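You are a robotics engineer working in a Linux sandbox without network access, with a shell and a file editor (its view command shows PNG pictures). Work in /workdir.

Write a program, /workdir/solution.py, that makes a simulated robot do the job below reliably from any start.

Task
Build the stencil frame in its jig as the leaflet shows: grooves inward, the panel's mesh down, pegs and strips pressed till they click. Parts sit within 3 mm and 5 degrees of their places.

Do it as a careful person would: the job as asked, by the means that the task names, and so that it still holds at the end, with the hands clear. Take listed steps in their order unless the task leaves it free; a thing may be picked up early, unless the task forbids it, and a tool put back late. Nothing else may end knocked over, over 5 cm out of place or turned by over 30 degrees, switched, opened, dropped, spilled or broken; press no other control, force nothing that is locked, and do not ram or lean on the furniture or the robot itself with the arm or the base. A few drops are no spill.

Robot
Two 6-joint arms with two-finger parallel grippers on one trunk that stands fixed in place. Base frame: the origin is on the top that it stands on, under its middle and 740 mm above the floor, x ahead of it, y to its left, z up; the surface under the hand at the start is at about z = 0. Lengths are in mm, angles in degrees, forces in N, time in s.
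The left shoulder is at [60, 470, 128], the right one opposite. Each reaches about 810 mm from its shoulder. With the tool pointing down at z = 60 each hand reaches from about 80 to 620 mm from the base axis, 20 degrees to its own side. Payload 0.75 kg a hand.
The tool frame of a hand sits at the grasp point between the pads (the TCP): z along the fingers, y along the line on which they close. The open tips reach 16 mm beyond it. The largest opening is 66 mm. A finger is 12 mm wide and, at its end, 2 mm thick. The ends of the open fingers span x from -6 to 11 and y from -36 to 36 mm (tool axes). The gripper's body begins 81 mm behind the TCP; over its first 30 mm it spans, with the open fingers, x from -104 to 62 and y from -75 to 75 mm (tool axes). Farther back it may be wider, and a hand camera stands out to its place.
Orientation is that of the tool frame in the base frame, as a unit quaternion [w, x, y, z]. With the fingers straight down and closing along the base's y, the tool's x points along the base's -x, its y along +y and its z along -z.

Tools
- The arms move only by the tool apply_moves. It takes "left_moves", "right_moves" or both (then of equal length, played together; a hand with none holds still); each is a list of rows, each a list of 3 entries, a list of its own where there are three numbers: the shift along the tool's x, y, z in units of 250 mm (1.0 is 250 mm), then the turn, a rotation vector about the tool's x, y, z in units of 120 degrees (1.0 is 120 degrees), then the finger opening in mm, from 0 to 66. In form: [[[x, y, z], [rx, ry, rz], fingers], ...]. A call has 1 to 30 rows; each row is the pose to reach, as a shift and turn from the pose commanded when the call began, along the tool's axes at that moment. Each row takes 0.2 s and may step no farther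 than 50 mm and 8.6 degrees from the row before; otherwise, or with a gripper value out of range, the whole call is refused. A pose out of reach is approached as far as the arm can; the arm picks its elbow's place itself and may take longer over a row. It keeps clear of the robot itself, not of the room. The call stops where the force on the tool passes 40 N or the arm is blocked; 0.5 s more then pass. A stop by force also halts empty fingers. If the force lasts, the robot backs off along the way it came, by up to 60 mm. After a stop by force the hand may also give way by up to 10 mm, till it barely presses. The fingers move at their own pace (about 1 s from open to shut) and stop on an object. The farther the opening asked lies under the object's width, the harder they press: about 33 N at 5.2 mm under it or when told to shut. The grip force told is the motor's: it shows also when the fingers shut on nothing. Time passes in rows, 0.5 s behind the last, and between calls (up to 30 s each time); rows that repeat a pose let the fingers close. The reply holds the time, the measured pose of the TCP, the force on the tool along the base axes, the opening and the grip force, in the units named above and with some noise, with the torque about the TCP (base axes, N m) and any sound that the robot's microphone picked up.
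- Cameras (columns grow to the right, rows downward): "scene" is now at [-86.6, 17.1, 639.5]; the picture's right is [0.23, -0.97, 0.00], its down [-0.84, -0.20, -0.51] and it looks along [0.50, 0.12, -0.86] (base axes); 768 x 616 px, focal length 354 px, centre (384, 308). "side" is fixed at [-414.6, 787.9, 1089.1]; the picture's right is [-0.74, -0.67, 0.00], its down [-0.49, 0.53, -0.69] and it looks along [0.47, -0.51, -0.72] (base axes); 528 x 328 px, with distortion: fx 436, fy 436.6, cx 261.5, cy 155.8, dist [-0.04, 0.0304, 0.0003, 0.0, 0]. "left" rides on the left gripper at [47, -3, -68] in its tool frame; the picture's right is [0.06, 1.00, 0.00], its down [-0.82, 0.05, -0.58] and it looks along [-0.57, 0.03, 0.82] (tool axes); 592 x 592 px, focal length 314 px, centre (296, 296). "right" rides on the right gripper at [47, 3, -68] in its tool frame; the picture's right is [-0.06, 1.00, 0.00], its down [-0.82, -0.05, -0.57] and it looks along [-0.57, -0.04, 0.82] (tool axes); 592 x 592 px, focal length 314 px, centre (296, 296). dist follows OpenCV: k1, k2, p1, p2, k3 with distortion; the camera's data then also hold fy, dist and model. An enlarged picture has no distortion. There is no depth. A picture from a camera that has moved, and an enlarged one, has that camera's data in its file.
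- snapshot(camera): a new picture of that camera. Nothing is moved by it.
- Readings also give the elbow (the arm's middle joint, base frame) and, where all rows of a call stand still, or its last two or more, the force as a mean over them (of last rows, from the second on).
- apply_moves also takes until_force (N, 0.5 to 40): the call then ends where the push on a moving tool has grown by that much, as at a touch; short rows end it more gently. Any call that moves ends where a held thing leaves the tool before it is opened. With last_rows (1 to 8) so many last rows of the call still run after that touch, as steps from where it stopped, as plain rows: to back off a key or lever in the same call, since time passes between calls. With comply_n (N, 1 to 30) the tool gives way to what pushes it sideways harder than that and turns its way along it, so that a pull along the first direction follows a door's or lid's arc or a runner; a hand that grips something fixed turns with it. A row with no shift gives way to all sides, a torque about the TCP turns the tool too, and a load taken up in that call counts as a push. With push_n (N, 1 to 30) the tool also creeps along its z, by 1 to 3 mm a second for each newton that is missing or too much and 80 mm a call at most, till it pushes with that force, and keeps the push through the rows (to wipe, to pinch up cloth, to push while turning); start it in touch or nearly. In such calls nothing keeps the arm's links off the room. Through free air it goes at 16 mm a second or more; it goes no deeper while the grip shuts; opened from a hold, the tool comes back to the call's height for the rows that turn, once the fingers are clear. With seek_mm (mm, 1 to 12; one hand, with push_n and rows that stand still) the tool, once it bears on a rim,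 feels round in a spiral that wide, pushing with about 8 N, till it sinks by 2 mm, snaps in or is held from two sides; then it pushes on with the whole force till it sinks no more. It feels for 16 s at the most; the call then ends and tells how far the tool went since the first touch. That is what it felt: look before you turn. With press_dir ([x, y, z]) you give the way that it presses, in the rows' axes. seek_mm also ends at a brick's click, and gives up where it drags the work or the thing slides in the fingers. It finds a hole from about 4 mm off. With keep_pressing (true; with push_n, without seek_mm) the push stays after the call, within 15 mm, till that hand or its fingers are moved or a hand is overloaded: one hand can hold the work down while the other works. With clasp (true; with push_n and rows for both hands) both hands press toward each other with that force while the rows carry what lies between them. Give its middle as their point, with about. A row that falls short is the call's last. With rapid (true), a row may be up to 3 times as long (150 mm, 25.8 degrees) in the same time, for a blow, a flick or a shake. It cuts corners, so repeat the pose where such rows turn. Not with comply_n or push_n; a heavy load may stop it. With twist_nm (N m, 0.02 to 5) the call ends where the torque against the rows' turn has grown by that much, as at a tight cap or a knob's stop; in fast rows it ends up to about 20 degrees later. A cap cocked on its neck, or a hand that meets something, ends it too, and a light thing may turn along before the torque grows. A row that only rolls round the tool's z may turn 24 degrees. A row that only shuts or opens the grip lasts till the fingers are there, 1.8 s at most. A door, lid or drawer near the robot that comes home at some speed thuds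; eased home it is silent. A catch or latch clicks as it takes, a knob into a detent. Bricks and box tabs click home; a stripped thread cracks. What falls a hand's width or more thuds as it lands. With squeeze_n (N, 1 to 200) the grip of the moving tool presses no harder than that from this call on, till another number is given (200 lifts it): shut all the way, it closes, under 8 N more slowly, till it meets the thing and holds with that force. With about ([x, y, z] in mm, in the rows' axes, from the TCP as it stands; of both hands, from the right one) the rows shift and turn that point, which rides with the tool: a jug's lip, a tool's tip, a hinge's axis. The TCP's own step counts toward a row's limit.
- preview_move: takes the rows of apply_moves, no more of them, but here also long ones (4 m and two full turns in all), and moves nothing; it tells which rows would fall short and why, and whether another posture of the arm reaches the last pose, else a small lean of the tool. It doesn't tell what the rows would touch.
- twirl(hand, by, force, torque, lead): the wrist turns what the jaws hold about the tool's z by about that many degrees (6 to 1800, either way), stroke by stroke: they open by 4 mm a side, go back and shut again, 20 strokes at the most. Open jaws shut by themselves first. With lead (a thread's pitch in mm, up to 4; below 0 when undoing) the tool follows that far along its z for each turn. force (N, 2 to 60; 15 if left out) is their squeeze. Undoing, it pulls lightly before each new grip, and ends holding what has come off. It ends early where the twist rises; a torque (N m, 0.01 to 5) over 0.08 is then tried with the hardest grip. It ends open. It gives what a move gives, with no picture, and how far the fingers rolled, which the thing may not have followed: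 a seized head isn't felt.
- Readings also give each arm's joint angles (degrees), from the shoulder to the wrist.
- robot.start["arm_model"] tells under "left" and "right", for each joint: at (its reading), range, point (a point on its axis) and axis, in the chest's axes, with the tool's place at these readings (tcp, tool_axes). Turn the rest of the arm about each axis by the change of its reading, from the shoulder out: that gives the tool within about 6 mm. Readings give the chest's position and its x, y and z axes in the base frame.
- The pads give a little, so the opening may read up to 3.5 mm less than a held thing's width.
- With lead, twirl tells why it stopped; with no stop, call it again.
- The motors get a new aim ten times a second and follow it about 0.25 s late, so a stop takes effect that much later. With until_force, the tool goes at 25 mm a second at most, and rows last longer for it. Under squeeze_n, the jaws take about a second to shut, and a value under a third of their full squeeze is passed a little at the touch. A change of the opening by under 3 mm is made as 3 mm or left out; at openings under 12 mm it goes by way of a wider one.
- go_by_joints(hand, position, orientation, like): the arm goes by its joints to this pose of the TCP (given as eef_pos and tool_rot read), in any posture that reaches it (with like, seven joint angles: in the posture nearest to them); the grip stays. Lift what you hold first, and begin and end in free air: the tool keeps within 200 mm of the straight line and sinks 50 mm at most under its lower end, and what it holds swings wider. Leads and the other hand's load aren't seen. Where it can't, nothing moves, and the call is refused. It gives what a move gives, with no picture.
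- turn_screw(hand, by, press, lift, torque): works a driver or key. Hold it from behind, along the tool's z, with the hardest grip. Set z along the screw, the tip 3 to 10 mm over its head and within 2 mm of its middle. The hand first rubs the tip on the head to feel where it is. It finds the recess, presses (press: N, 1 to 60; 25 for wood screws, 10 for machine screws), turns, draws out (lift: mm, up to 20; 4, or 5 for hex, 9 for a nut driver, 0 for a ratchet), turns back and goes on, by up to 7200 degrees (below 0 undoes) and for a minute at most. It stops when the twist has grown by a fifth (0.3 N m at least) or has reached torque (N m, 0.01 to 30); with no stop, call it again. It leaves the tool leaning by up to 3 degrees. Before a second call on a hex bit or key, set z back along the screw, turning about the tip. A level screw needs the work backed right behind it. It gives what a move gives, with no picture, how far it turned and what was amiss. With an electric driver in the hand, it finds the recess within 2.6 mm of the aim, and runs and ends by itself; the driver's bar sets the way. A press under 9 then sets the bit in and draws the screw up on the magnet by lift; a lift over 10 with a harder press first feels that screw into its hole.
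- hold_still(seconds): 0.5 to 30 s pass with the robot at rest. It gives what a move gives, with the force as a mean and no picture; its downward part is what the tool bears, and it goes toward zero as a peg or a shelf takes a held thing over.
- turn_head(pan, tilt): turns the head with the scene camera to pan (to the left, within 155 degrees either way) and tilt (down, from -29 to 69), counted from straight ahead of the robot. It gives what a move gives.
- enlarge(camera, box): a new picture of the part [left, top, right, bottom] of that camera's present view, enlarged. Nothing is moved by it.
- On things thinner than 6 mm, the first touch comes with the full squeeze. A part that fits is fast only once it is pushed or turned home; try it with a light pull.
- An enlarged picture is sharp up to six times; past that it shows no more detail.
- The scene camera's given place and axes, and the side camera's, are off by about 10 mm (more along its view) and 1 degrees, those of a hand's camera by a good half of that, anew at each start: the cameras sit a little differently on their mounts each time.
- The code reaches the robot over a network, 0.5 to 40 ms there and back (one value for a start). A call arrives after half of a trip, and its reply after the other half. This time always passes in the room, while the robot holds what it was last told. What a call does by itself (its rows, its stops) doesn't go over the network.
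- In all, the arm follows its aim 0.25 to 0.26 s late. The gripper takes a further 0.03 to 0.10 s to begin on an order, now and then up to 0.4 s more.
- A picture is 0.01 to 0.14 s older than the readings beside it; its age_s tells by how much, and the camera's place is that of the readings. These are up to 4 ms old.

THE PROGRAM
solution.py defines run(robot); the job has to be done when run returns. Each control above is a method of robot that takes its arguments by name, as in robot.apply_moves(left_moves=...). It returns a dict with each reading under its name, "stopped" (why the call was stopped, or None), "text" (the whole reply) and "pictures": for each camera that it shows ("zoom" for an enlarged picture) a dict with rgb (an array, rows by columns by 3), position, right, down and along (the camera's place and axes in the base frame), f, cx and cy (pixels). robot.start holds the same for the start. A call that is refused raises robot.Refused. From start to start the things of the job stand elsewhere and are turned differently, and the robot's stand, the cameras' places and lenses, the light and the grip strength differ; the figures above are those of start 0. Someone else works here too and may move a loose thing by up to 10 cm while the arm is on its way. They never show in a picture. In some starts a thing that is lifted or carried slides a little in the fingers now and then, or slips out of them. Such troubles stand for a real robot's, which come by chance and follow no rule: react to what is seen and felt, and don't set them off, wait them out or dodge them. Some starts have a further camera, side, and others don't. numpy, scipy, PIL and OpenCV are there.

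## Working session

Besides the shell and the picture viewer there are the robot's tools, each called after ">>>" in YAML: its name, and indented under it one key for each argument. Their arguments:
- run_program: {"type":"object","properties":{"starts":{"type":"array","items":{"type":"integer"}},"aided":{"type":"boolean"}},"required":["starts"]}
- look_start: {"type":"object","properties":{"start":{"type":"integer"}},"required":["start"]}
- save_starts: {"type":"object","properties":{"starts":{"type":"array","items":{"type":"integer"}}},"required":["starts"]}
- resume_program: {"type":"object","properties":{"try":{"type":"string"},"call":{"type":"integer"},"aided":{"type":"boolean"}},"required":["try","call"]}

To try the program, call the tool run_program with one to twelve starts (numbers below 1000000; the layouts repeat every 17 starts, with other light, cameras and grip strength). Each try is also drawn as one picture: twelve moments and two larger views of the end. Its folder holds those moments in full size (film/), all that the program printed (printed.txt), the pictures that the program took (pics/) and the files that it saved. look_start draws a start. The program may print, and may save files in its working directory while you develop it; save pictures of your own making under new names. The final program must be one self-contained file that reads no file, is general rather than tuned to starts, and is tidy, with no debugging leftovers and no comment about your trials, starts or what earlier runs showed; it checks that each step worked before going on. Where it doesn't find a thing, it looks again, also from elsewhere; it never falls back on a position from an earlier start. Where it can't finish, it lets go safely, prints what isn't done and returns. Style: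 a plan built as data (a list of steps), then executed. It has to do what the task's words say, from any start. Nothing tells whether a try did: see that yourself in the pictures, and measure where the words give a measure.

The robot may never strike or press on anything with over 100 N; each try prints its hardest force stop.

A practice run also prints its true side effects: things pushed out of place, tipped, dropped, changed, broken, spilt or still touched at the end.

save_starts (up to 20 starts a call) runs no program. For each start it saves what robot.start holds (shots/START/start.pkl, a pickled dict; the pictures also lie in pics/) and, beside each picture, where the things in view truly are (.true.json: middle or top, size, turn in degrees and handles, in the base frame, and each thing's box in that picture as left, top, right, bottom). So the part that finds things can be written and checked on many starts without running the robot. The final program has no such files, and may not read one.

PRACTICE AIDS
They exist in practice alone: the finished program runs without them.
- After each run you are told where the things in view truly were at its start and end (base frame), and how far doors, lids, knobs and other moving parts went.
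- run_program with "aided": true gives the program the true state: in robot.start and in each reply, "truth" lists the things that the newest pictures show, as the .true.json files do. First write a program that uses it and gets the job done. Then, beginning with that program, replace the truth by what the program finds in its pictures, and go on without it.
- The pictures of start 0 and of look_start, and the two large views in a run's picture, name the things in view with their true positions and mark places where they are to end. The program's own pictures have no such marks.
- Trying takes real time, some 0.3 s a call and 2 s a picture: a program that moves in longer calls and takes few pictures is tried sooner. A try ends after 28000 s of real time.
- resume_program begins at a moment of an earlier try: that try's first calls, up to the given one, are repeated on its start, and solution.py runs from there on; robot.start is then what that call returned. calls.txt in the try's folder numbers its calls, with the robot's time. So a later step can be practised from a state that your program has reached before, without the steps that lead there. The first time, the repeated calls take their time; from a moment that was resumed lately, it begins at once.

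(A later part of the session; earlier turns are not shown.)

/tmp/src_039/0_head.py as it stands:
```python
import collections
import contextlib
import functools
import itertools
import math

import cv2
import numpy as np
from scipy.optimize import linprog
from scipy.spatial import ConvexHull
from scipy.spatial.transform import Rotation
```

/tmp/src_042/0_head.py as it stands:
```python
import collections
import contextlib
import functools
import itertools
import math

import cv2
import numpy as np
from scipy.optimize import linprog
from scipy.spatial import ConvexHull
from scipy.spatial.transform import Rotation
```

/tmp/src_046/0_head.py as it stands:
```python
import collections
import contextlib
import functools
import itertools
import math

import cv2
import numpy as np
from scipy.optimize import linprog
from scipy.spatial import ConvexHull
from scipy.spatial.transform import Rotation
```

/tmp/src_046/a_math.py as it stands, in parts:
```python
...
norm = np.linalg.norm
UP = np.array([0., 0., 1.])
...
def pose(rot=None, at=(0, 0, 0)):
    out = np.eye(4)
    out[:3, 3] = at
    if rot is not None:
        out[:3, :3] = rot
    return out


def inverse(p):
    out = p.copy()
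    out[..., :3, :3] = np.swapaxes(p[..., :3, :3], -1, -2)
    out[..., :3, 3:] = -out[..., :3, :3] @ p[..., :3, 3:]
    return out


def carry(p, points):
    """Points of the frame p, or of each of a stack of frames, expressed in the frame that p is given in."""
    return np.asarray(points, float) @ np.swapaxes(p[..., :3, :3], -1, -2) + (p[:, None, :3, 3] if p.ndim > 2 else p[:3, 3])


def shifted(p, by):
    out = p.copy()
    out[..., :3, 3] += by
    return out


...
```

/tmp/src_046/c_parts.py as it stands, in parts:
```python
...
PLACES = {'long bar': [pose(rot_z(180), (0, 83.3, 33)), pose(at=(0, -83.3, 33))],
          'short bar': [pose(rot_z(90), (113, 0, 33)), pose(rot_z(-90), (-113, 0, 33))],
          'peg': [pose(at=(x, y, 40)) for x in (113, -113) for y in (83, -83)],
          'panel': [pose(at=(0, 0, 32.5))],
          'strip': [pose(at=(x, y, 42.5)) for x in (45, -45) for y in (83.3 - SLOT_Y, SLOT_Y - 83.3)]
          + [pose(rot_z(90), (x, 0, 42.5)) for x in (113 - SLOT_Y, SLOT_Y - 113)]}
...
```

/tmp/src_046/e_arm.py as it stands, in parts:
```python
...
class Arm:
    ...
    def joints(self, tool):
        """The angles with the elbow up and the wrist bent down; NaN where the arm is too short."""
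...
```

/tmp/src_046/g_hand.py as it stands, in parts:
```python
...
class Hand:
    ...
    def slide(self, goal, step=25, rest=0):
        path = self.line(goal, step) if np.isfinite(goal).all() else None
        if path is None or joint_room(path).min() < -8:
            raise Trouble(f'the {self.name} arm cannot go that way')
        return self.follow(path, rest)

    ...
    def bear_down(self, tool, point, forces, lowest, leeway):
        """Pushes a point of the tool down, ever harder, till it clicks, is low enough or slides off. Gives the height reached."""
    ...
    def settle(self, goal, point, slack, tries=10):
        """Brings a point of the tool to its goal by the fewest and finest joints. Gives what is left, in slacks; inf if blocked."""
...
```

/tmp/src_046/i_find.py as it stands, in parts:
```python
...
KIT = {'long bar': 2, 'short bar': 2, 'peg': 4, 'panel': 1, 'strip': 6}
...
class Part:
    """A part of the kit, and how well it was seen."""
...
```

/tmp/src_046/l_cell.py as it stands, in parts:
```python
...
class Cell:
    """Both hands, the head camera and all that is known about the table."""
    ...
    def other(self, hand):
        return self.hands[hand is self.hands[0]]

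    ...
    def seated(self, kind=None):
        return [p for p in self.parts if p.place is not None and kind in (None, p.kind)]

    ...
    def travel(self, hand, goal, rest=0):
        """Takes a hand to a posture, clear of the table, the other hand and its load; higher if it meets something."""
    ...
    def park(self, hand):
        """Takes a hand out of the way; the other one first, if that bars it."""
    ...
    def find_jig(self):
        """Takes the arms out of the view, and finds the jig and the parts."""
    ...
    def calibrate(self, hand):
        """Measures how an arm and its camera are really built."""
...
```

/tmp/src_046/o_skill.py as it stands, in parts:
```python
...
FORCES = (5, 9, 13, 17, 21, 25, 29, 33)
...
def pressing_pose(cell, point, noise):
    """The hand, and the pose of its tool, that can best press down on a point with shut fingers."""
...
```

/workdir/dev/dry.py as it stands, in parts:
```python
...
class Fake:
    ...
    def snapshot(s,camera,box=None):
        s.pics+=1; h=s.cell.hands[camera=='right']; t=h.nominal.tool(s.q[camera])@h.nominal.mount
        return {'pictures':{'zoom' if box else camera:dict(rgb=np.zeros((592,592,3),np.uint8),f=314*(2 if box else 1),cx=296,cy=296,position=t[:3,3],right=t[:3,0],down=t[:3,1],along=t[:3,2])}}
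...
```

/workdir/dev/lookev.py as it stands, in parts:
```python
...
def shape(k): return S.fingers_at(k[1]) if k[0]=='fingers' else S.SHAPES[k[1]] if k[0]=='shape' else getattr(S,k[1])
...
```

```bash
cd /workdir && python3 - <<'EOF'
import glob,os,cv2,numpy as np
fs=sorted(glob.glob('runs/048_start250/pics/*.png'),key=lambda f:int(os.path.basename(f).split('_')[0]))
print(len(fs)); print([os.path.basename(f) for f in fs[-110:]])
EOF
grep -n "LET_GO =\|ENTRY =\|FORCES =" src/*.py; sed -n 1,140p src/l_cell.py
```

```text
195
['267_right.png', '268_left.png', '274_left.png', '275_right.png', '285_left.png', '286_right.png', '292_left.png', '293_right.png', '300_left.png', '301_right.png', '307_right.png', '312_right.png', '320_right.png', '321_left.png', '328_left.png', '329_right.png', '339_left.png', '340_zoom.png', '365_right.png', '373_right.png', '379_right.png', '380_zoom.png', '404_right.png', '414_right.png', '421_right.png', '422_left.png', '430_left.png', '431_right.png', '439_left.png', '440_zoom.png', '467_right.png', '473_right.png', '478_right.png', '479_left.png', '488_left.png', '489_right.png', '495_left.png', '496_zoom.png', '524_left.png', '530_left.png', '537_left.png', '538_right.png', '543_left.png', '544_right.png', '546_left.png', '547_right.png', '555_left.png', '556_right.png', '560_left.png', '561_right.png', '565_right.png', '572_right.png', '579_right.png', '580_zoom.png', '585_right.png', '586_zoom.png', '601_right.png', '608_right.png', '613_right.png', '614_zoom.png', '632_right.png', '639_right.png', '647_right.png', '648_zoom.png', '657_right.png', '658_zoom.png', '672_right.png', '678_right.png', '683_right.png', '684_left.png', '692_left.png', '693_right.png', '700_left.png', '701_zoom.png', '716_left.png', '717_zoom.png', '724_left.png',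 '725_zoom.png', '739_right.png', '745_right.png', '750_right.png', '751_zoom.png', '757_right.png', '758_left.png', '766_left.png', '767_right.png', '774_left.png', '775_zoom.png', '784_left.png', '785_zoom.png', '800_right.png', '806_right.png', '809_right.png', '810_left.png', '819_left.png', '820_right.png', '826_left.png', '827_right.png', '835_right.png', '836_left.png', '845_right.png', '846_zoom.png', '858_right.png', '859_zoom.png', '872_zoom.png', '873_zoom.png', '874_zoom.png', '875_zoom.png', '876_zoom.png', '877_zoom.png']
src/m_plan.py:3:LET_GO = {'long bar': 1.3, 'short bar': 1.3, 'peg': 5, 'panel': 10.5, 'strip': 3}       # height over its place at which a part is left
src/o_skill.py:3:ENTRY = {'long bar': 9, 'short bar': 10, 'peg': 18, 'panel': 15.5, 'strip': 9}       # height over its place at which a part goes in
src/o_skill.py:13:FORCES = (5, 9, 13, 17, 21, 25, 29, 33)
# ---------------------------------------------------------------- the robot and what it knows

IN_ITS_PLACE = {False: (3, 3, 0.2, 0.2, 0.2, 2), True: (1, 1, 4, 2, 2, 1)}      # how far off a large and a small part may be
ON_THE_LEVEL = (1, 1, 0, 0, 0, 1)       # the shifts and turns that keep a part lying flat


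class Cell:
    """Both hands, the head camera and all that is known about the table."""

    def __init__(self, robot):
        self.robot = robot
        self.hands = [Hand(robot, name) for name in ('left', 'right')]
        self.parts = []
        self.phantoms = []          # parts that were not found again from close by
        self.mishaps = []           # where things went wrong
        self.base = None            # the poses of the robot's base and of its head camera in the jig's frame
        self.head = None
        self.overview = None        # the head's latest view of the table
        self.calibrated = []
        self.jammed = False         # whether the last part would not go in
        self.inspected = False
        self.centrings = 0          # how often the finished frame has been shifted in the jig
        self.rng = np.random.default_rng(1)

    def other(self, hand):
        return self.hands[hand is self.hands[0]]

    def nearer_hand(self, point):
        return min(self.hands, key=lambda hand: norm(hand.arm.foot[:3, 3] - point))

    # -- what is where

    def lying(self, but=None):
        return [p for p in self.parts if p is not but and all(p is not h.held for h in self.hands)]

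    def loose(self, kind=None):
        return [p for p in self.lying() if p.place is None and kind in (None, p.kind)]

    def seated(self, kind=None):
        return [p for p in self.parts if p.place is not None and kind in (None, p.kind)]

    def bars(self, but=None):
        return [p for p in self.seated() if p is not but and p.kind in BARS]

    def fast(self, part):
        """Whether a part has clicked, or is held by one that has."""
        return part.place is not None and any(p.home and (p is part or part.kind not in SMALL and part.touches(p, 3)) for p in self.parts)

    def stray_bar(self, tolerance):
        """The bar that is farthest from its place, if that is too far and no peg holds it."""
        offsets = {p: off_place(p.shape, p.pose, PLACES[p.kind][p.place])[0] for p in self.bars() if not self.fast(p)}
        say('    bars', [round(float(x), 1) for x in offsets.values()])
        return max((p for p in offsets if offsets[p] > tolerance), key=offsets.get, default=None)

    def pinned(self, peg):
        """Takes note that a peg has drawn its two bars into line."""
        for bar in self.bars():
            place, hole = PLACES[bar.kind][bar.place], peg.pose[:3, 3]
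            if bar.touches(peg, 3) and norm(carry(bar.pose @ inverse(place), hole) - hole) > 2:
                bar.pose = place

    def worst_offset(self):
        """The longest of the ways, on the level, from the places to the middles of their parts; a slight creep of the jig counts in."""
        crept = norm(carry(self.table, JIG.box) - JIG.box, axis=1).max()
        stands = [(ORIGIN, 1)] + [(self.table, 0.8)] * int(crept < 2.7)
        return max([np.zeros(3)] + [(p.pose - jig @ PLACES[p.kind][p.place])[:3, 3] * (weight, weight, 0)
                                    for p in self.seated() for jig, weight in stands], key=norm)

    def unseat(self, part):
        """Counts a part as loose again, and with it those that rest on it."""
        for above in self.seated():
            if ORDER.index(above.kind) > ORDER.index(part.kind) and above.touches(part, 3) and not self.fast(above):
                self.unseat(above)
        part.place = None

    def doubt(self, part):
        """Forgets a part that may have been seen in error."""
        self.parts.remove(part)
        self.phantoms.append(part)

    def credible(self, part):
        """Whether a part is well seen, no dark patch of the robot's feet, and not where two were seen in error."""
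        on_a_foot = part.kind == 'peg' and around(part.pose[:3, 3] * (1, 1, 0), [(PEDESTALS, self.base)], 4)
        return part.score > SURE[part.kind] and not on_a_foot and sum(p.kind == part.kind and part.overlaps(p) for p in self.phantoms) < 2

    def bears_out(self, seen, part):
        """Whether what has been seen can be a part."""
        return self.credible(seen) and not any(seen.overlaps(p) for p in self.lying(part))

    def bodies(self, but=None):
        return self.scenery + [p.body for p in self.lying(but)]

    def room(self, but=None):
        return Room(self.fixed.plus(p.body for p in self.lying(but)), self.table)

    def ground(self, but=None):
        """What loose parts may lie on."""
        bodies = [p.body for p in self.lying(but) if p.place is not None or p.kind not in SMALL]
        return Terrain().plus(self.station + bodies).grown(-3)

    def mishaps_near(self, part):
        return sum(norm(point - part.pose[:3, 3]) < 20 for point in self.mishaps)

    # -- getting about

    @staticmethod
    def parked(hand):
        return hand.nominal.joints(pose(rot_z(15 * hand.side) @ DOWN, (311, 537 * hand.side, 300)))

    def beside(self, hand):
        """The other hand's forearm, gripper and load."""
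        other = self.other(hand)
        elbow, wrist, tool = other.arm.chain(other.q)
        load = [(other.held.shape, tool @ inverse(other.grip))] if other.held else []
        return [(FOREARM_SHAPE, pose(least_turn(UP, wrist - elbow), elbow))] + other.gripper() + load

    def draw_back(self, hand, rest=0):
        """Takes a hand back along its fingers, as far as its joints and the tall things let it."""
        path = np.array([hand.q, *itertools.takewhile(lambda q: joint_room(q) > -5, hand.line(hand.tool @ back(STAND_BACK), 13))])
        beside = self.room().for_arm(hand.arm, path, hand.opening)[1]
        hand.follow(path[np.cumprod(beside >= min(beside[0], 0)) > 0], rest)

    def travel(self, hand, goal, rest=0):
        """Takes a hand to a posture, clear of the table, the other hand and its load; higher if it meets something."""
        if joint_room(goal) < -3:
            raise Trouble(f'the {hand.name} arm cannot reach there')
        detours = [hand.nominal.joints(pose(rot_z(-50 * hand.side) @ DOWN, (280, 230 * hand.side, 280))), self.parked(hand)]
        for least_lift in (0, 35, 70):
            hand.make_sure()
            rows = route(hand, goal, self.room(), self.beside(hand), detours, least_lift)
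            if rows is None:
                way_out = into_the_open(hand, self.room(), self.beside(hand), self.rng)
                say('    OPEN', hand.name, len(way_out))
                if not way_out or not hand.follow(way_out):
                    break
                rows = route(hand, goal, self.room(), self.beside(hand), detours, least_lift)
            if rows is None:
                break
            if hand.follow(rows, rest) and np.abs(hand.q - goal).max() < 4:
                return hand.make_sure()
```

```bash
cd /workdir && sed -n 140,400p src/l_cell.py; cat dev/build.py; awk '{print $1,$2,$4}' runs/048_start250/calls.txt | sed -n 520,817p | awk '$3!="apply_moves"{printf "%s:%s(%s) ",$1,substr($3,1,4),$2}'
```

```text
                return hand.make_sure()
            hand.sure = False
        raise Trouble(f'the {hand.name} arm found no clear way')

    def park(self, hand):
        """Takes a hand out of the way; the other one first, if that bars it."""
        try:
            if np.abs(hand.q - self.parked(hand)).max() > 4:
                self.travel(hand, self.parked(hand))
        except Trouble:
            for each in (self.other(hand), hand):
                self.travel(each, self.parked(each))

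    def outlooks(self, hand, marks, nearest, farthest, upward=0.0):
        """Postures, well over the table, whose camera has one of some marks in the middle of its view or so far up in it."""
        room, reach = self.room(), self.rng.uniform(nearest, farthest, 1500)
        tools = np.array([pose(turn(np.r_[self.rng.normal(0, 24, 2), 0]) @ rot_z(self.rng.uniform(0, 360)) @ DOWN) for _ in reach])
        cameras = tools @ hand.arm.mount
        sight = cameras[:, :3, :3] @ unit((0, -upward, 1))
        tools = shifted(tools, self.rng.choice(marks, len(reach)) - cameras[:, :3, 3] - sight * reach[:, None])
        postures = hand.arm.joints(tools)
        good = np.flatnonzero((joint_room(postures) > 8) & (sight[:, 2] < -0.6))
        good = good[(room.for_fingers(tools[good], WIDE, 45) > 55) & (room.for_arm(hand.arm, postures[good], WIDE).min(0) > 65)
                    & (room.wider(45).clearance(carry(tools[good], PALM_SKIN)) > 40)]
        return postures[good], reach[good], -sight[good, 2]

    # -- looking over the table

    def head_picture(self):
        """An enlarged picture of the part of the head camera's view that shows the table."""
        low, high = np.clip([self.table_pixels.min(0), self.table_pixels.max(0)], 0, self.head_size)
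        counts = np.ceil((high - low) / self.head_size * 3.6).astype(int)
        tile = np.ceil(self.head_size * ((high - low + 4 * counts) / counts / self.head_size).max())
        xs, ys = (np.linspace(a, b - side, n).clip(0, size - side) for a, b, side, n, size in zip(low, high, tile, counts, self.head_size))
        boxes = [np.r_[x, y, (x, y) + tile].astype(int).tolist() for y in ys for x in xs]
        return stitched([self.robot.enlarge(camera='scene', box=box)['pictures']['zoom'] for box in boxes])

    def head_view(self):
        for hand in self.hands:
            self.park(hand)
        view = View(self.head_picture(), self.head, tint=self.head_tint)
        self.follow_jig(view)
        return view

    def stand(self, base, board, table):
        """Takes note of where the robot, the board and the table's backdrop stand in the jig's frame."""
        self.station = STATION[:2] + [(RACKS, board), (BOARD, board)]
        self.scenery = self.station[:3] + [(BACKDROP, table), (PEDESTALS, base)]
        self.fixed = Terrain().plus(self.station)
        for hand in self.hands:
            hand.arm = Arm(hand.side, base, hand.arm.errors)
        self.base, self.board, self.table = base, board, table

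    def follow_jig(self, view):
        """The jig can slide on the board, and the board on the table; in the jig's frame, all else then moves."""
        jig, board, parts = self.station[:2], self.station[2:], [p.body for p in self.lying()]
        move = inverse(slid(view, jig, board + parts, [guess for guess in jig_guesses(view) if guess[0, 0] > 0]))
        board_move = slid(view, board, [(shape, inverse(move)) for shape, _ in jig] + parts)
        for part in self.loose():
            if not JIG.covers(part.pose[:3, 3]):
                on_board = BOARD.covers(carry(inverse(self.board), part.pose[:3, 3]))
                part.pose = move @ (board_move if on_board else ORIGIN) @ part.pose
        view.camera = self.head = move @ self.head
        self.stand(move @ self.base, move @ board_move @ self.board, move @ self.table)
        for hand in self.calibrated:
            hand.sightings = [(q, move @ camera, covariance) for q, camera, covariance in hand.sightings]
            hand.arm = calibrated(hand.arm, hand.sightings)

    def find_jig(self):
        """Takes the arms out of the view, and finds the jig and the parts."""
        for hand in self.hands:
            hand.anchor(self.parked(hand))
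        for pan, tilt in ((0, 52), (0, 44), (20, 52), (-20, 52)):
            self.robot.turn_head(pan=pan, tilt=tilt)
            whole = View(self.robot.snapshot(camera='scene')['pictures']['scene'])
            self.head_size = whole.size
            self.table_pixels = whole.pixels([(x, y, 20) for x, y in ((40, 430), (200, 660), (750, 660)) for y in (y, -y)])
            picture = self.head_picture()
            station = find_station(picture)
            if station:
                break
        else:
            raise Trouble('the jig is not to be seen')
        base, camera = station
        self.head_tint = colour_cast([View(picture, camera)])
        self.head = fit_camera(View(picture, camera, tint=self.head_tint), STATION, [], 1.5)[0]
        self.stand(base, ORIGIN, ORIGIN)
        self.survey(View(picture, self.head, tint=self.head_tint))

    def seen_again(self, part, view):
        """The pose at which a view shows a part, if that is about where it is thought to be."""
        bodies = self.bodies(part)
        if part.place is None:
            ground = self.ground(part)
            again = or_freely(rated(part.kind, part.pose, [view], bodies, 2, ground), part.pose, [view], bodies, 2, ground)
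        else:
            again = rated(part.kind, part.pose, [view], bodies, 2, sigma=IN_ITS_PLACE[part.kind in SMALL])
        say('    there', part.kind, part.place, again.score, gap(part.pose, again.pose))
        return again.pose if again.score > 0.8 * SURE[part.kind] and norm(gap(again.pose, part.pose)[:3]) < 5.5 else None

    def open_places(self, kind):
        """The places for a kind of part that are empty and ready for it."""
        ready = all(len(self.seated(k)) == KIT[k] for k in MADE_BY[kind])
        return [i for i in range(KIT[kind]) if ready and all(p.place != i for p in self.seated(kind))]

    def take_in(self, part):
        """Adds a part that has been found; as seated, if it lies in a place."""
        for index, turned in itertools.product(self.open_places(part.kind), alike(part.kind)):
            place = PLACES[part.kind][index] @ turned
            aside, height = off_place(part.shape, part.pose, place)
            if part.pose[2, 2] > 0.996 and (aside < 4.5 and height < 10 if part.kind in SMALL else aside < 2.5 and height < 3.5):
                part.place = index
                part.pose = nudged(place, gap(place, part.pose) * ((1, 1, 1, 0, 0, 0) if part.kind in SMALL else ON_THE_LEVEL))
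                break
        self.parts.append(part)

    def seek(self, view, kinds):
        """Adds the parts of some kinds that a view shows in their places or elsewhere."""
        for kind, index in [(k, i) for k in kinds if k in SMALL for i in self.open_places(k)]:
            part = rated(kind, shifted(PLACES[kind][index], 3 * UP), [view], self.bodies(), 3, sigma=IN_ITS_PLACE[True])
            if part.score > 0.45 and sum(p.kind == kind for p in self.parts) < KIT[kind] and not any(map(part.overlaps, self.parts)):
                self.take_in(part)
        for part in sorted(search(view, kinds, self.parts, self.ground(), self.scenery, self.credible), key=lambda p: ORDER.index(p.kind)):
            self.take_in(part)

    def survey(self, view):
        """Keeps the parts that a view of the whole table still shows, and seeks the others in it. A stray bar is to be laid anew."""
        self.overview = view
        unsure = self.loose() + [p for p in self.seated() if p.kind not in SMALL and not self.fast(p)]
        for part, at in [(p, self.seen_again(p, view)) for p in unsure]:
            if at is None:
                self.unseat(part)
                self.parts.remove(part)
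            elif part.place is not None:
                part.pose = nudged(part.pose, gap(part.pose, at) * ON_THE_LEVEL)
        if bar := self.stray_bar(1.3 if self.jammed else 2.6):
            self.unseat(bar)
        self.jammed = False
        for kinds in (BARS + ('panel',), ('strip',), ('peg',)):
            self.seek(view, kinds)
        say('  survey', len(self.seated()), [(p.kind, p.pose[:3, 3].round().astype(int).tolist(), round(float(p.score), 2)) for p in self.loose()])

    def examine(self, hand, part):
        """Looks at a doubtful part from three sides, and keeps it as they show it or forgets it. Tells whether it is there."""
        postures = self.outlooks(hand, [part.pose[:3, 3]], 165, 215, 0.3)[0]
        views, hand.asked = [], WIDE
        self.park(self.other(hand))
        for index in spread_out((hand.arm.tool(postures) @ hand.arm.mount)[:, :3, 3], 0, 3):
            self.travel(hand, postures[index], 3)
            views.append(hand.picture())
        self.sight(hand, views, 3)
        bodies, ground, fits = self.bodies(part), self.ground(part), [Part(part.kind, part.pose)]
        for i, view in enumerate(views, 1):
            ending_with_it = views[i:] + views[:i]
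            seen = best_of(part.kind, [part.pose] + other_lies(part, view, bodies), ending_with_it, bodies, ground)
            fits.append(or_freely(seen, seen.pose, ending_with_it, bodies, 4, ground))
        seen = max(fits, key=lambda fit: fit.score)
        say('  examine', part.kind, part.pose[:3, 3], gap(part.pose, seen.pose), [round(float(f.score), 2) for f in fits], views and show(fit_pose(part.shape, seen.pose, views, bodies, .3, [.01] * 6)[1]))
        if self.bears_out(seen, part):
            part.pose = seen.pose
        else:
            self.doubt(part)
        return part in self.parts

    def look_around(self, kind):
        """Seeks a part with the hands' cameras, from over every stretch of the table; first where something last went wrong."""
        spots = carry(self.base, [(x, y, 10) for x in (110, 270, 430, 590) for y in np.linspace(-550, 550, 7)])
        last, known = self.mishaps[-1] if self.mishaps else np.zeros(3), len(self.parts)
        for spot in spots[np.argsort(norm(spots - last, axis=1))]:
            hand = self.nearer_hand(spot)
            postures, _, steepness = self.outlooks(hand, [spot], 230, 290, 0.4)
            if len(postures):
                self.park(self.other(hand))
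                hand.asked = WIDE
                self.travel(hand, postures[np.argmin(np.abs(postures - hand.q).max(1) / 400 - steepness)], 3)
                view = hand.picture()
                self.sight(hand, [view], 3)
                self.seek(view, [kind])
                say('  around', spot, len(self.loose(kind)))
                if any([part.place is not None or self.examine(hand, part) for part in self.parts[known:]]):
                    return
        raise Trouble(f'a {kind} is nowhere to be seen')

    # -- calibration

    def calibration_postures(self, hand, count):
        """Postures, as unlike each other as can be, from which the camera sees the jig; the first from afar."""
        marks = np.array([(0, 0, 30), (-hand.side * 110, 70, 30), (-hand.side * 110, -70, 30), (hand.side * 90, 0, 30)])
        postures, reach, steepness = self.outlooks(hand, marks, 190, 340)
        chosen = list(postures[spread_out(postures / (20, 20, 30, 35, 25, 70), np.argmax(reach + 400 * steepness), count)])
        ordered = [chosen.pop(0)]
        while chosen:
            ordered.append(chosen.pop(np.abs(chosen - ordered[-1]).max(1).argmin()))
        return ordered

    def sight(self, hand, views, reach, afresh=False):
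        """Adds what some views show of the station to the hand's calibration, and corrects the views by it."""
        others = [p.body for p in self.lying()]
        for view in views:
            fits = [fit_camera(view, self.station, others, reach)]
            if afresh and support(fits[0][2]) < 0.55:
                view.camera = aimed(view)
                for wider in (2 * reach, reach):
                    fits.append(fit_camera(view, self.station, others, wider))
                    view.camera = fits[-1][0]
            camera, covariance, traces = max(fits, key=lambda fit: support(fit[2]))
            if support(traces) > 0.42 and sum(t.count for t in traces) > 40:
                hand.sightings.append((view.posture, camera, covariance))
        if hand.sightings:
            hand.arm = calibrated(hand.arm, hand.sightings)
        for view in views:
            view.camera = hand.arm.tool(view.posture) @ hand.arm.mount

    def calibrate(self, hand):
        """Measures how an arm and its camera are really built."""
        views, hand.sightings = [], []
        hand.gauge_mount()
        for q in self.calibration_postures(hand, 9):
            self.travel(hand, q)
            views.append(hand.picture())
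        for reach in (8, 6, 4, 2):
            afresh, hand.sightings = len(hand.sightings) < 6, []
            self.sight(hand, views, 8 if afresh else reach, afresh)
            say('  calibrated', hand.name, len(hand.sightings))
        if len(hand.sightings) < 6:
            hand.arm = Arm(hand.side, self.base)
            raise Trouble(f'the {hand.name} camera cannot make out the jig')
        hand.tint = colour_cast(views)
        self.calibrated.append(hand)
        if len(self.calibrated) == 2:
            self.stand_between_the_arms()
        self.park(hand)

    def stand_between_the_arms(self):
        """The two calibrated arms tell better than the head camera where the robot stands."""
        left, right = (hand.arm.foot[:3, 3] for hand in self.hands)
        facing = least_turn(Y, (left - right) * (1, 1, 0))
        self.stand(pose(facing, ((left + right) / 2 - facing @ (SHOULDER * X)) * (1, 1, 0)), self.board, self.table)
        for hand in self.hands:
            hand.arm = calibrated(hand.arm, hand.sightings)
import glob,sys
extra=sys.argv[1:]
head=open('/workdir/src/0_head.py').read()
body=[open(f).read().strip('\n') for f in sorted(glob.glob('/workdir/src/*.py'))[1:]]
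txt=head.strip('\n')+'\n\n\n'+'\n\n\n'.join(body)+'\n'
for e in extra: txt+='\n\n'+open(e).read()
open('/workdir/solution.py','w').write(txt); print(len(txt.splitlines()),'lines')
521:snap(850.6) 528:snap(869.5) 529:enla(869.5) 534:snap(874.4) 535:enla(874.4) 549:snap(902.2) 556:snap(910.9) 561:snap(922.1) 562:enla(922.1) 579:snap(953.9) 586:snap(962.4) 593:snap(985.1) 594:enla(985.1) 603:snap(997.4) 604:enla(997.4) 618:snap(1026.7) 624:snap(1034.0) 628:snap(1047.1) 629:snap(1047.2) 637:snap(1057.6) 638:snap(1057.6) 645:snap(1079.2) 646:enla(1079.2) 660:snap(1094.8) 661:enla(1094.8) 668:snap(1101.9) 669:enla(1101.9) 683:snap(1127.1) 689:snap(1134.7) 694:snap(1150.7) 695:enla(1150.7) 700:snap(1164.0) 701:snap(1164.1) 709:snap(1174.8) 710:snap(1174.8) 717:snap(1194.7) 718:enla(1194.8) 727:snap(1207.0) 728:enla(1207.1) 742:snap(1236.1) 748:snap(1243.6) 751:snap(1254.6) 752:snap(1254.6) 761:snap(1265.8) 762:snap(1265.8) 767:snap(1282.7) 768:snap(1282.7) 776:snap(1292.6) 777:snap(1292.6) 786:snap(1324.2) 787:enla(1324.2) 799:snap(1337.3) 800:enla(1337.3) 812:enla(1360.5) 813:enla(1360.5) 814:enla(1360.5) 815:enla(1360.6) 816:enla(1360.6) 817:enla(1360.6) 
```

```bash
cd /workdir && cat > exp/probe.py <<'EOF'
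def run(robot):
    cell = Cell(robot)
    cell.find_jig()
    for hand in cell.hands: cell.calibrate(hand)
    cell.parts = []
    for k in KIT:
        for i, p in enumerate(PLACES[k]):
            q = Part(k, p); q.place = i; q.home = True; cell.parts.append(q)
    def truth():
        T = robot.snapshot(camera='scene').get('truth') or []
        print([t['centre'] for t in T if 'strip' in t['name']])
    truth()
    strips = sorted(cell.seated('strip'), key=lambda p: norm(carry(inverse(cell.base), p.pose[:3, 3])[:2] - (292, 35)))
    for part in strips[:2]:
        part.home = False
        hand, tool = pressing_pose(cell, carry(part.pose, (0, 0, part.shape.high[2])), 0)
        top = carry(part.pose, (0, 0, part.shape.high[2])); tip = carry(inverse(tool), top)
        cell.park(cell.other(hand))
        hand.asked, hand.clicked = 0.0, False
        cell.travel(hand, hand.arm.joints(shifted(tool, 25 * UP)))
        hand.slide(shifted(tool, 4 * UP), 10)
        hand.settle(shifted(tool, 4 * UP), tip, (1, 1, 2, 4, 4, 8), 4)
        proud = hand.bear_down(tool, tip, FORCES, top[2] - 4, 6) - top[2]
        print('pressed', carry(inverse(cell.base), top).round(), 'heard a click:', hand.clicked, round(proud, 2))
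        hand.slide(shifted(hand.tool, 25 * UP), 12)
        part.home = True
        cell.park(hand)
        truth()
EOF
python3 dev/build.py exp/probe.py exp/log.py
```

```text
3000 lines
```

>>> resume_program:
  try: "048_start250"
  call: 817
  aided: true

```text
start 250: the program ran to its end; ended at 1505 s after 96 calls; force stops 1, the hardest at 40 N; side effects: none; picture: runs/049_start250/film.png
truly, at the start (base frame, mm): long frame bar middle [229.0, 452.0, 19.0], turned 100.0 degrees; short frame bar middle [448.0, -215.0, 19.0], turned -90.0 degrees; long frame bar middle [299.0, 380.0, 19.0], turned -90.0 degrees; short frame bar middle [510.0, -215.0, 19.0], turned -90.0 degrees; stencil panel middle [409.0, 460.0, 19.0], turned -89.0 degrees; corner peg middle [184.0, -104.0, 15.0], turned -175.0 degrees; corner peg middle [554.0, -225.0, 9.0], turned 110.0 degrees; corner peg middle [170.0, -348.0, 8.0], turned -9.0 degrees; corner peg middle [346.0, -215.0, 18.0], turned -6.0 degrees; locking strip middle [295.0, -155.0, 21.0], turned -90.0 degrees; locking strip middle [223.0, -390.0, 8.0], turned -47.0 degrees; locking strip middle [365.0, -118.0, 18.0], turned 91.0 degrees; locking strip middle [165.0, -250.0, 9.0], turned -165.0 degrees; locking strip middle [313.0, -380.0, 8.0], turned 12.0 degrees; locking strip middle [578.0, -172.0, 9.0], turned -177.0 degrees; frame jig middle [370.0, 80.0, 21.0], turned -90.0 degrees
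truly, at the end (base frame, mm): long frame bar middle [453.0, 80.0, 33.0], turned 90.0 degrees; short frame bar middle [369.0, 193.0, 33.0], turned 180.0 degrees; long frame bar middle [286.0, 81.0, 33.0], turned -90.0 degrees; short frame bar middle [370.0, -33.0, 33.0], turned 0.0 degrees; stencil panel middle [370.0, 80.0, 33.0], turned 90.0 degrees; corner peg middle [452.0, 193.0, 40.0], turned 176.0 degrees; corner peg middle [286.0, 194.0, 41.0], turned 88.0 degrees; corner peg middle [453.0, -33.0, 40.0], turned -88.0 degrees; corner peg middle [287.0, -32.0, 41.0], turned -146.0 degrees; locking strip middle [291.0, 36.0, 44.0], turned -90.0 degrees; locking strip middle [448.0, 125.0, 44.0], turned 90.0 degrees; locking strip middle [291.0, 126.0, 44.0], turned -89.0 degrees; locking strip middle [370.0, -28.0, 44.0], turned 0.0 degrees; locking strip middle [369.0, 188.0, 44.0], turned 0.0 degrees; locking strip middle [448.0, 35.0, 44.0], turned -90.0 degrees
[[292.0, 35.0, 45.0], [448.0, 125.0, 44.0], [291.0, 125.0, 44.0], [370.0, -28.0, 44.0], [369.0, 188.0, 44.0], [448.0, 35.0, 44.0]]
pressed [290.  33.  51.] heard a click: True 1.41
[[291.0, 36.0, 44.0], [448.0, 125.0, 44.0], [291.0, 126.0, 44.0], [370.0, -28.0, 44.0], [369.0, 188.0, 44.0], [448.0, 35.0, 44.0]]
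pressed [290. 123.  51.] heard a click: False 1.3
[[291.0, 36.0, 44.0], [448.0, 125.0, 44.0], [291.0, 126.0, 44.0], [370.0, -28.0, 44.0], [369.0, 188.0, 44.0], [448.0, 35.0, 44.0]]
```

```bash
cd /workdir && grep -n "push\|HEARD\|STOP" runs/049_start250/out.txt | head -30; sed -n 1,175p src/o_skill.py; python3 dev/build.py exp/log.py
```

```text
11:    push left 5 [-0.36  0.48  6.33] [5.4, -10.3, 20.3] False
12:    push left 9 [-0.43  0.36  6.3 ] [0.2, -1.3, 18.9] False
13:  HEARD 79 snap
14:    push left 13 [-0.75  0.06  5.41] [5.1, -8.5, 26.0] True
15:    push left 5 [-0.54  0.26  5.41] [3.7, -4.0, 21.0] False
16:    push left 9 [-0.48  0.3   5.4 ] [0.0, -0.6, 21.9] False
17:    push left 13 [-0.56  0.27  5.41] [2.6, -5.0, 27.4] False
18:    push left 17 [-0.55  0.29  5.29] [-1.4, 2.3, 31.4] False
19:    push left 21 [-0.55  0.29  5.3 ] [-0.3, 0.8, 34.0] False
20:  STOP 92 stopped in row 4 (left hand): the force on the tool passed its limit at 40 N (the readings are 
21:    push left 25 [0.08 0.15 5.6 ] [-1.8, 1.2, -0.4] False
# ---------------------------------------------------------------- picking, passing, seating and pressing

ENTRY = {'long bar': 9, 'short bar': 10, 'peg': 18, 'panel': 15.5, 'strip': 9}       # height over its place at which a part goes in
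SLACK = {'long bar': (0.7, 0.7, 1.5, 0.8, 0.8, 0.35), 'short bar': (0.5, 0.5, 1.5, 0.7, 0.7, 0.4),
         'peg': (0.6, 0.6, 1.8, 2.5, 2.5, 8), 'panel': (0.6, 0.6, 1.8, 0.9, 0.9, 0.35), 'strip': (0.5, 0.5, 1.6, 1.5, 1.5, 0.8)}
REACHING = (1.0, 1.0, 1.0, 2.5, 2.5, 2.5)
LAYING = (0.33, 0.33, 1.0, 0.6, 0.6, 0.16)
AROUND = [(0, 0), (0, 0), (0, 0), (0.6, 0.6), (-0.6, -0.6), (0.6, -0.6), (-0.6, 0.6), (0, 1.3), (0, -1.3), (1.3, 0), (-1.3, 0)]
NUDGES = {**dict.fromkeys(KIT, AROUND),     # where a part is tried, along and across its place; a short bar clear of the shoulders
          'short bar': [(along, -2.2) for along in (0, 0, 0.7, -0.7, 1.3, -1.3, 0.3, -0.3)]}
WELL_LAID = {'long bar': (1.2, 2.5), 'short bar': (1.9, 2.5), 'panel': (3.5, 3.5)}      # how far aside and how high a corner may end
AHEAD = (0, 0.7)        # a peg is left so far beyond its place: pressing draws it toward the robot
FORCES = (5, 9, 13, 17, 21, 25, 29, 33)


def reach_for(hand, goal, kind):
    """Brings the open fingers round a part, along their length."""
    if hand.slide(goal @ back(18), 15):
        hand.settle(goal @ back(18), PINCH, np.multiply(REACHING, (1.3, 1.3, 3, 1, 1, 1)), 3)
    left = hand.settle(goal, PINCH, REACHING, 6) if hand.sure and hand.slide(goal, 7, 1) else math.inf
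    say('    reach', left, gap(goal @ pose(at=PINCH), hand.tool @ pose(at=PINCH)))
    if left > (3 if kind in SMALL else 5):
        raise Trouble('something is in the way of the fingers')


def close_on(hand, part, hold):
    hand.set_fingers(0, 2)
    say('    close', hold.width, hand.opening, hand.reply[hand.name + '_grasp_force'])
    if not max(hold.width - 5, 1) < hand.opening < hold.width + 3:
        hand.set_fingers(hold.opening)
        raise Trouble(f'the fingers missed a {part.kind}')
    hand.held, hand.width = part, hand.opening


def centred(hand, at, hold):
    """The grip on a part that was at a pose, once the pads have drawn it into line between them."""
    step = gap(ORIGIN, inverse(at @ hold.grip @ pose(at=PINCH)) @ hand.tool @ pose(at=PINCH)) * (1, 0, 1, 0, 1, 0)
    return hold.grip @ pose(at=PINCH) @ nudged(ORIGIN, step) @ pose(at=-PINCH)


def wring_out(hand, middle):
    """Draws a standing peg out of its seat, turning it to and fro: it may sit so tight that it would lift the board."""
    start, risen = hand.tool, 0

    def turned(angles, heights):
        return hand.arm.joints(np.array([pose(rot_z(a), middle + h * UP) @ pose(at=-middle) @ start for a, h in zip(angles, heights)]))

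    def limit(angles):
        postures = turned(angles, 0 * angles + 8)
        fine = (joint_room(postures) > 1) & (np.abs(np.diff(np.vstack([hand.q, postures]), axis=0)).max(1) < 25)
        return np.r_[0, angles][np.cumprod(fine).sum()]

    ends = [0] + [limit(np.arange(5, 61, 5) * way) for way in (-1, 1)] * 6
    for first, last in zip(ends, ends[1:]):
        steps = np.linspace(0, 1, abs(last - first) // 7 + 2)[1:]
        hand.follow(turned(first + steps * (last - first), risen + steps * 2))
        risen = min(risen + 2, hand.tool[2, 3] - start[2, 3] + 3)
        say('    wring', last, risen, hand.tool[2, 3] - start[2, 3], hand.reply[hand.name + '_ft_force'], hand.opening)
        if risen > 13:
            break
    hand.follow(turned(np.linspace(last, 0, 10), np.linspace(risen, risen + 3, 10)))


def pick_up(cell, part, onward):
    """Takes a loose part and lifts it. Gives the hand that holds it."""
    for _ in range(4):
        hold = plan_pick(cell, part, onward)
        hand = hold.hand
        cell.park(cell.other(hand))
        hand.asked = float(hold.opening)
        cell.travel(hand, hand.arm.joints(hold.at @ hold.grip @ back(STAND_BACK)), 3)
        before = [at for at, _ in attitudes(cell, part)]
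        if not watch_lying(cell, hand, part):
            if cell.examine(hand, part):
                cell.mishaps.append(part.pose[:3, 3])
                continue
            raise Trouble(f'a {part.kind} is no longer where it was')
        now = [at for at, _ in attitudes(cell, part)]
        if len(now) == len(before):
            at = now[np.argmin([norm(b - hold.at) for b in before])]
            costs, openings = standing(hand, np.array([at @ hold.grip]), np.array([hold.width]), cell.room(part), LEEWAY)
            if np.isfinite(costs[0]) and norm(gap(at, hold.at) / (6, 6, 6, 10, 10, 10)) < 1:
                break
    else:
        raise Trouble(f'a {part.kind} cannot be made out')
    hand.asked = float(openings[0])
    reach_for(hand, shifted(at @ hold.grip, shortfall(cell.room(part), at @ hold.grip, hold.width, hand.asked) * UP), part.kind)
    grip, as_it_lay = centred(hand, at, hold), inverse(part.pose) @ hand.tool
    close_on(hand, part, hold)
    hand.grip = grip
    if part.kind == 'peg' and part.pose[2, 2] > 0.95 and cell.room(part).wider(7).clearance(carry(part.pose, [(0, 0, -15)])) < -3:
        wring_out(hand, part.pose[:3, 3])
    hand.slide(shifted(hand.tool, 30 * UP), 10, 2)
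    watch_held(cell, hand, grips=[as_it_lay] if part.kind == 'strip' else [])
    return hand


def hand_over(cell, giver, hold):
    """Passes a part to the other hand, unless a close look shows that the two grips don't go together."""
    part, taker = giver.held, hold.hand
    cell.park(taker)
    cell.travel(giver, giver.arm.joints(hold.at @ giver.grip))
    taker.asked = float(hold.opening)
    cell.travel(taker, taker.arm.joints(giver.tool @ inverse(giver.grip) @ hold.grip @ back(STAND_BACK)), 3)
    at = watch_held(cell, giver, taker)[taker] @ part.pose
    if not np.isfinite(passing(giver.grip, giver.width, hold.grip[None], [hold.width], 1.0)[0]):
        return
    try:
        reach_for(taker, at @ hold.grip, part.kind)
        grip = centred(taker, at, hold)
        close_on(taker, part, hold)
    except Trouble as trouble:
        print(f'passing a {part.kind}: {trouble}')
        cell.draw_back(taker, 2)
        watch_held(cell, giver, taker)
        return
    taker.grip, giver.held = grip, None
    giver.set_fingers(giver.width + TAKING_ROOM + 2, 1)
    cell.draw_back(giver, 2)
    watch_held(cell, taker, giver)


def set_down(cell, hand):
    """Lays the part in a hand on a bare spot of the table."""
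    tool, opening = resting_place(cell, hand)
    say('  set down', hand.held.kind, (tool @ inverse(hand.grip))[:3, 3], (tool @ inverse(hand.grip))[2, :3])
    cell.park(cell.other(hand))
    cell.travel(hand, hand.arm.joints(shifted(tool, 35 * UP)))
    hand.slide(tool, 6, 1)
    let_go(cell, hand, opening)


def get_rid_of(cell, hand):
    """Puts the part in a hand away. A large one that hangs loose is left where it is: on its way it might drag the frame along."""
    try:
        watch_held(cell, hand)
    except Trouble as trouble:
        if isinstance(trouble, LooseGrip) and hand.held.kind not in SMALL:
            spare = cell.room().for_travel(hand, hand.q[None])[0, 0]
            say('  left where it is', spare)
            with contextlib.suppress(Trouble):
                hand.slide(shifted(hand.tool, -max(spare, 0) * UP), 8)
            return let_go(cell, hand, hand.width + TAKING_ROOM)
    return set_down(cell, hand)


def let_go(cell, hand, opening):
    hand.held.pose, hand.held = hand.tool @ inverse(hand.grip), None
    hand.set_fingers(opening, 1)
    cell.draw_back(hand, 3)


def height_over(hand, place):
    """How far the part in a hand is above a place."""
    return (hand.tool @ inverse(hand.grip))[2, 3] - place[2, 3]


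def foot_of(hand):
    """The middle of the held part's underside, in the tool's axes."""
    return carry(inverse(hand.grip), hand.held.shape.low * Z)


def enter(hand, place):
    """Lines a part up just over its place and lowers it gently. Gives how deep it went in; -inf if it was blocked."""
    kind, foot = hand.held.kind, foot_of(hand)
    q = hand.arm.joints(shifted(place, (ENTRY[kind] - 0.5) * UP) @ hand.grip)
    down = np.array([0, -1 / hand.arm.slopes(q, foot)[2, 1], 0, 0, 0, 0])      # the shoulder alone lowers it most exactly
    hover = hand.arm.tool(q - 3.5 * down)
    hand.slide(hover, 6)
    left = hand.settle(hover, foot, SLACK[kind]) if hand.sure else math.inf
    say('    hover', left, gap(hover @ pose(at=foot), hand.tool @ pose(at=foot)))
    if not np.isfinite(left):
        hand.sure = False
        return -math.inf
    hand.ease(down * (height_over(hand, place) - ENTRY[kind] + 5), 4)
2970 lines
```

>>> run_program:
  starts: [250,254]
  aided: true

```text
start 250: the program ran to its end; ended at 1382 s after 799 calls; force stops 0; side effects: none; picture: runs/050_start250/film.png
truly, at the start (base frame, mm): long frame bar middle [229.0, 452.0, 19.0], turned 100.0 degrees; short frame bar middle [448.0, -215.0, 19.0], turned -90.0 degrees; long frame bar middle [299.0, 380.0, 19.0], turned -90.0 degrees; short frame bar middle [510.0, -215.0, 19.0], turned -90.0 degrees; stencil panel middle [409.0, 460.0, 19.0], turned -89.0 degrees; corner peg middle [184.0, -104.0, 15.0], turned -175.0 degrees; corner peg middle [554.0, -225.0, 9.0], turned 110.0 degrees; corner peg middle [170.0, -348.0, 8.0], turned -9.0 degrees; corner peg middle [346.0, -215.0, 18.0], turned -6.0 degrees; locking strip middle [295.0, -155.0, 21.0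], turned -90.0 degrees; locking strip middle [223.0, -390.0, 8.0], turned -47.0 degrees; locking strip middle [365.0, -118.0, 18.0], turned 91.0 degrees; locking strip middle [165.0, -250.0, 9.0], turned -165.0 degrees; locking strip middle [313.0, -380.0, 8.0], turned 12.0 degrees; locking strip middle [578.0, -172.0, 9.0], turned -177.0 degrees; frame jig middle [370.0, 80.0, 21.0], turned -90.0 degrees
truly, at the end (base frame, mm): long frame bar middle [453.0, 81.0, 33.0], turned 90.0 degrees; short frame bar middle [371.0, 194.0, 33.0], turned 180.0 degrees; long frame bar middle [287.0, 81.0, 33.0], turned -90.0 degrees; short frame bar middle [370.0, -32.0, 33.0], turned 0.0 degrees; stencil panel middle [370.0, 80.0, 33.0], turned 90.0 degrees; corner peg middle [453.0, 194.0, 41.0], turned -107.0 degrees; corner peg middle [287.0, 194.0, 40.0], turned 92.0 degrees; corner peg middle [287.0, -32.0, 41.0], turned -145.0 degrees; corner peg middle [452.0, -32.0, 40.0], turned -81.0 degrees; locking strip middle [370.0, -27.0, 44.0], turned 180.0 degrees; locking strip middle [292.0, 126.0, 44.0], turned -90.0 degrees; locking strip middle [448.0, 126.0, 44.0], turned -91.0 degrees; locking strip middle [292.0, 36.0, 44.0], turned -90.0 degrees; locking strip middle [371.0, 189.0, 44.0], turned -1.0 degrees; locking strip middle [448.0, 36.0, 44.0], turned -90.0 degrees
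The frame is built.

start 254: the program ran to its end; ended at 1278 s after 738 calls; force stops 0; side effects: none; picture: runs/050_start254/film.png
truly, at the start (base frame, mm): long frame bar middle [141.0, 209.0, 16.0], turned -24.0 degrees; short frame bar middle [448.0, -415.0, 19.0], turned -90.0 degrees; long frame bar middle [299.0, 180.0, 19.0], turned -90.0 degrees; short frame bar middle [516.0, -462.0, 19.0], turned -86.0 degrees; stencil panel middle [468.0, 251.0, 19.0], turned 30.0 degrees; corner peg middle [211.0, -296.0, 18.0], turned -13.0 degrees; corner peg middle [368.0, -472.0, 18.0], turned 175.0 degrees; corner peg middle [187.0, -338.0, 9.0], turned -84.0 degrees; corner peg middle [277.0, -454.0, 18.0], turned 175.0 degrees; locking strip middle [295.0, -355.0, 21.0], turned -90.0 degrees; locking strip middle [308.0, -520.0, 17.0], turned -3.0 degrees; locking strip middle [307.0, -591.0, 8.0], turned 36.0 degrees; locking strip middle [426.0, -558.0, 18.0], turned 152.0 degrees; locking strip middle [357.0, -413.0, 21.0], turned -151.0 degrees; locking strip middle [594.0, -398.0, 9.0], turned 81.0 degrees; frame parts board middle [370.0, -120.0, 12.0], turned -90.0 degrees
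truly, at the end (base frame, mm): long frame bar middle [287.0, -119.0, 33.0], turned -90.0 degrees; short frame bar middle [370.0, -233.0, 33.0], turned 0.0 degrees; long frame bar middle [453.0, -120.0, 33.0], turned 90.0 degrees; short frame bar middle [370.0, -7.0, 33.0], turned 180.0 degrees; stencil panel middle [369.0, -121.0, 33.0], turned 90.0 degrees; corner peg middle [287.0, -6.0, 40.0], turned 82.0 degrees; corner peg middle [287.0, -232.0, 41.0], turned -47.0 degrees; corner peg middle [453.0, -7.0, 41.0], turned -138.0 degrees; corner peg middle [453.0, -233.0, 40.0], turned -62.0 degrees; locking strip middle [448.0, -165.0, 44.0], turned 90.0 degrees; locking strip middle [370.0, -228.0, 44.0], turned 0.0 degrees; locking strip middle [370.0, -12.0, 44.0], turned 179.0 degrees; locking strip middle [292.0, -164.0, 44.0], turned 90.0 degrees; locking strip middle [448.0, -75.0, 44.0], turned 90.0 degrees; locking strip middle [292.0, -74.0, 44.0], turned 90.0 degrees
seat peg 4: a peg cannot be brought to its place
The frame is built.
```

```bash
cd /workdir && sed -n 505,580p runs/048_start250/calls.txt | awk '{printf "%s:%s(%s) ",$1,substr($4,1,4),$2}'; python3 - <<'EOF'
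import cv2,numpy as np
n=['579_right','580_zoom','585_right','586_zoom','613_right','614_zoom','647_right','648_zoom','657_right','658_zoom','716_left','717_zoom']
ims=[cv2.resize(cv2.imread(f'/workdir/runs/048_start250/pics/{k}.png'),(420,380)) for k in n]
for i,k in zip(ims,n): cv2.putText(i,k,(5,20),0,.6,(0,255,255),2)
cv2.imwrite('/tmp/m.png',np.vstack([np.hstack(ims[i:i+4]) for i in (0,4,8)]))
EOF
```

```text
505:snap(827.5) 506:snap(827.5) 507:appl(829.0) 508:appl(830.2) 509:appl(832.7) 510:snap(832.7) 511:snap(832.7) 512:appl(838.3) 513:appl(842.1) 514:snap(842.1) 515:appl(843.8) 516:appl(844.9) 517:appl(846.4) 518:appl(847.5) 519:appl(848.9) 520:appl(850.6) 521:snap(850.6) 522:appl(856.0) 523:appl(860.7) 524:appl(861.8) 525:appl(863.5) 526:appl(868.3) 527:appl(869.5) 528:snap(869.5) 529:enla(869.5) 530:appl(870.7) 531:appl(871.8) 532:appl(872.9) 533:appl(874.4) 534:snap(874.4) 535:enla(874.4) 536:appl(875.8) 537:appl(878.3) 538:appl(883.1) 539:appl(883.9) 540:appl(885.0) 541:appl(886.3) 542:appl(887.6) 543:appl(888.9) 544:appl(890.0) 545:appl(891.4) 546:appl(896.8) 547:appl(901.5) 548:appl(902.2) 549:snap(902.2) 550:appl(903.9) 551:appl(905.4) 552:appl(906.5) 553:appl(907.6) 554:appl(909.1) 555:appl(910.8) 556:snap(910.9) 557:appl(914.2) 558:appl(915.9) 559:appl(920.8) 560:appl(922.1) 561:snap(922.1) 562:enla(922.1) 563:appl(925.7) 564:appl(926.8) 565:appl(927.9) 566:appl(929.0) 567:appl(930.5) 568:appl(931.8) 569:appl(933.2) 570:appl(934.5) 571:appl(935.8) 572:appl(936.9) 573:appl(938.0) 574:appl(940.5) 575:appl(945.9) 576:appl(946.6) 577:appl(951.3) 578:appl(953.9) 579:snap(953.9) 580:appl(955.6) 
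```

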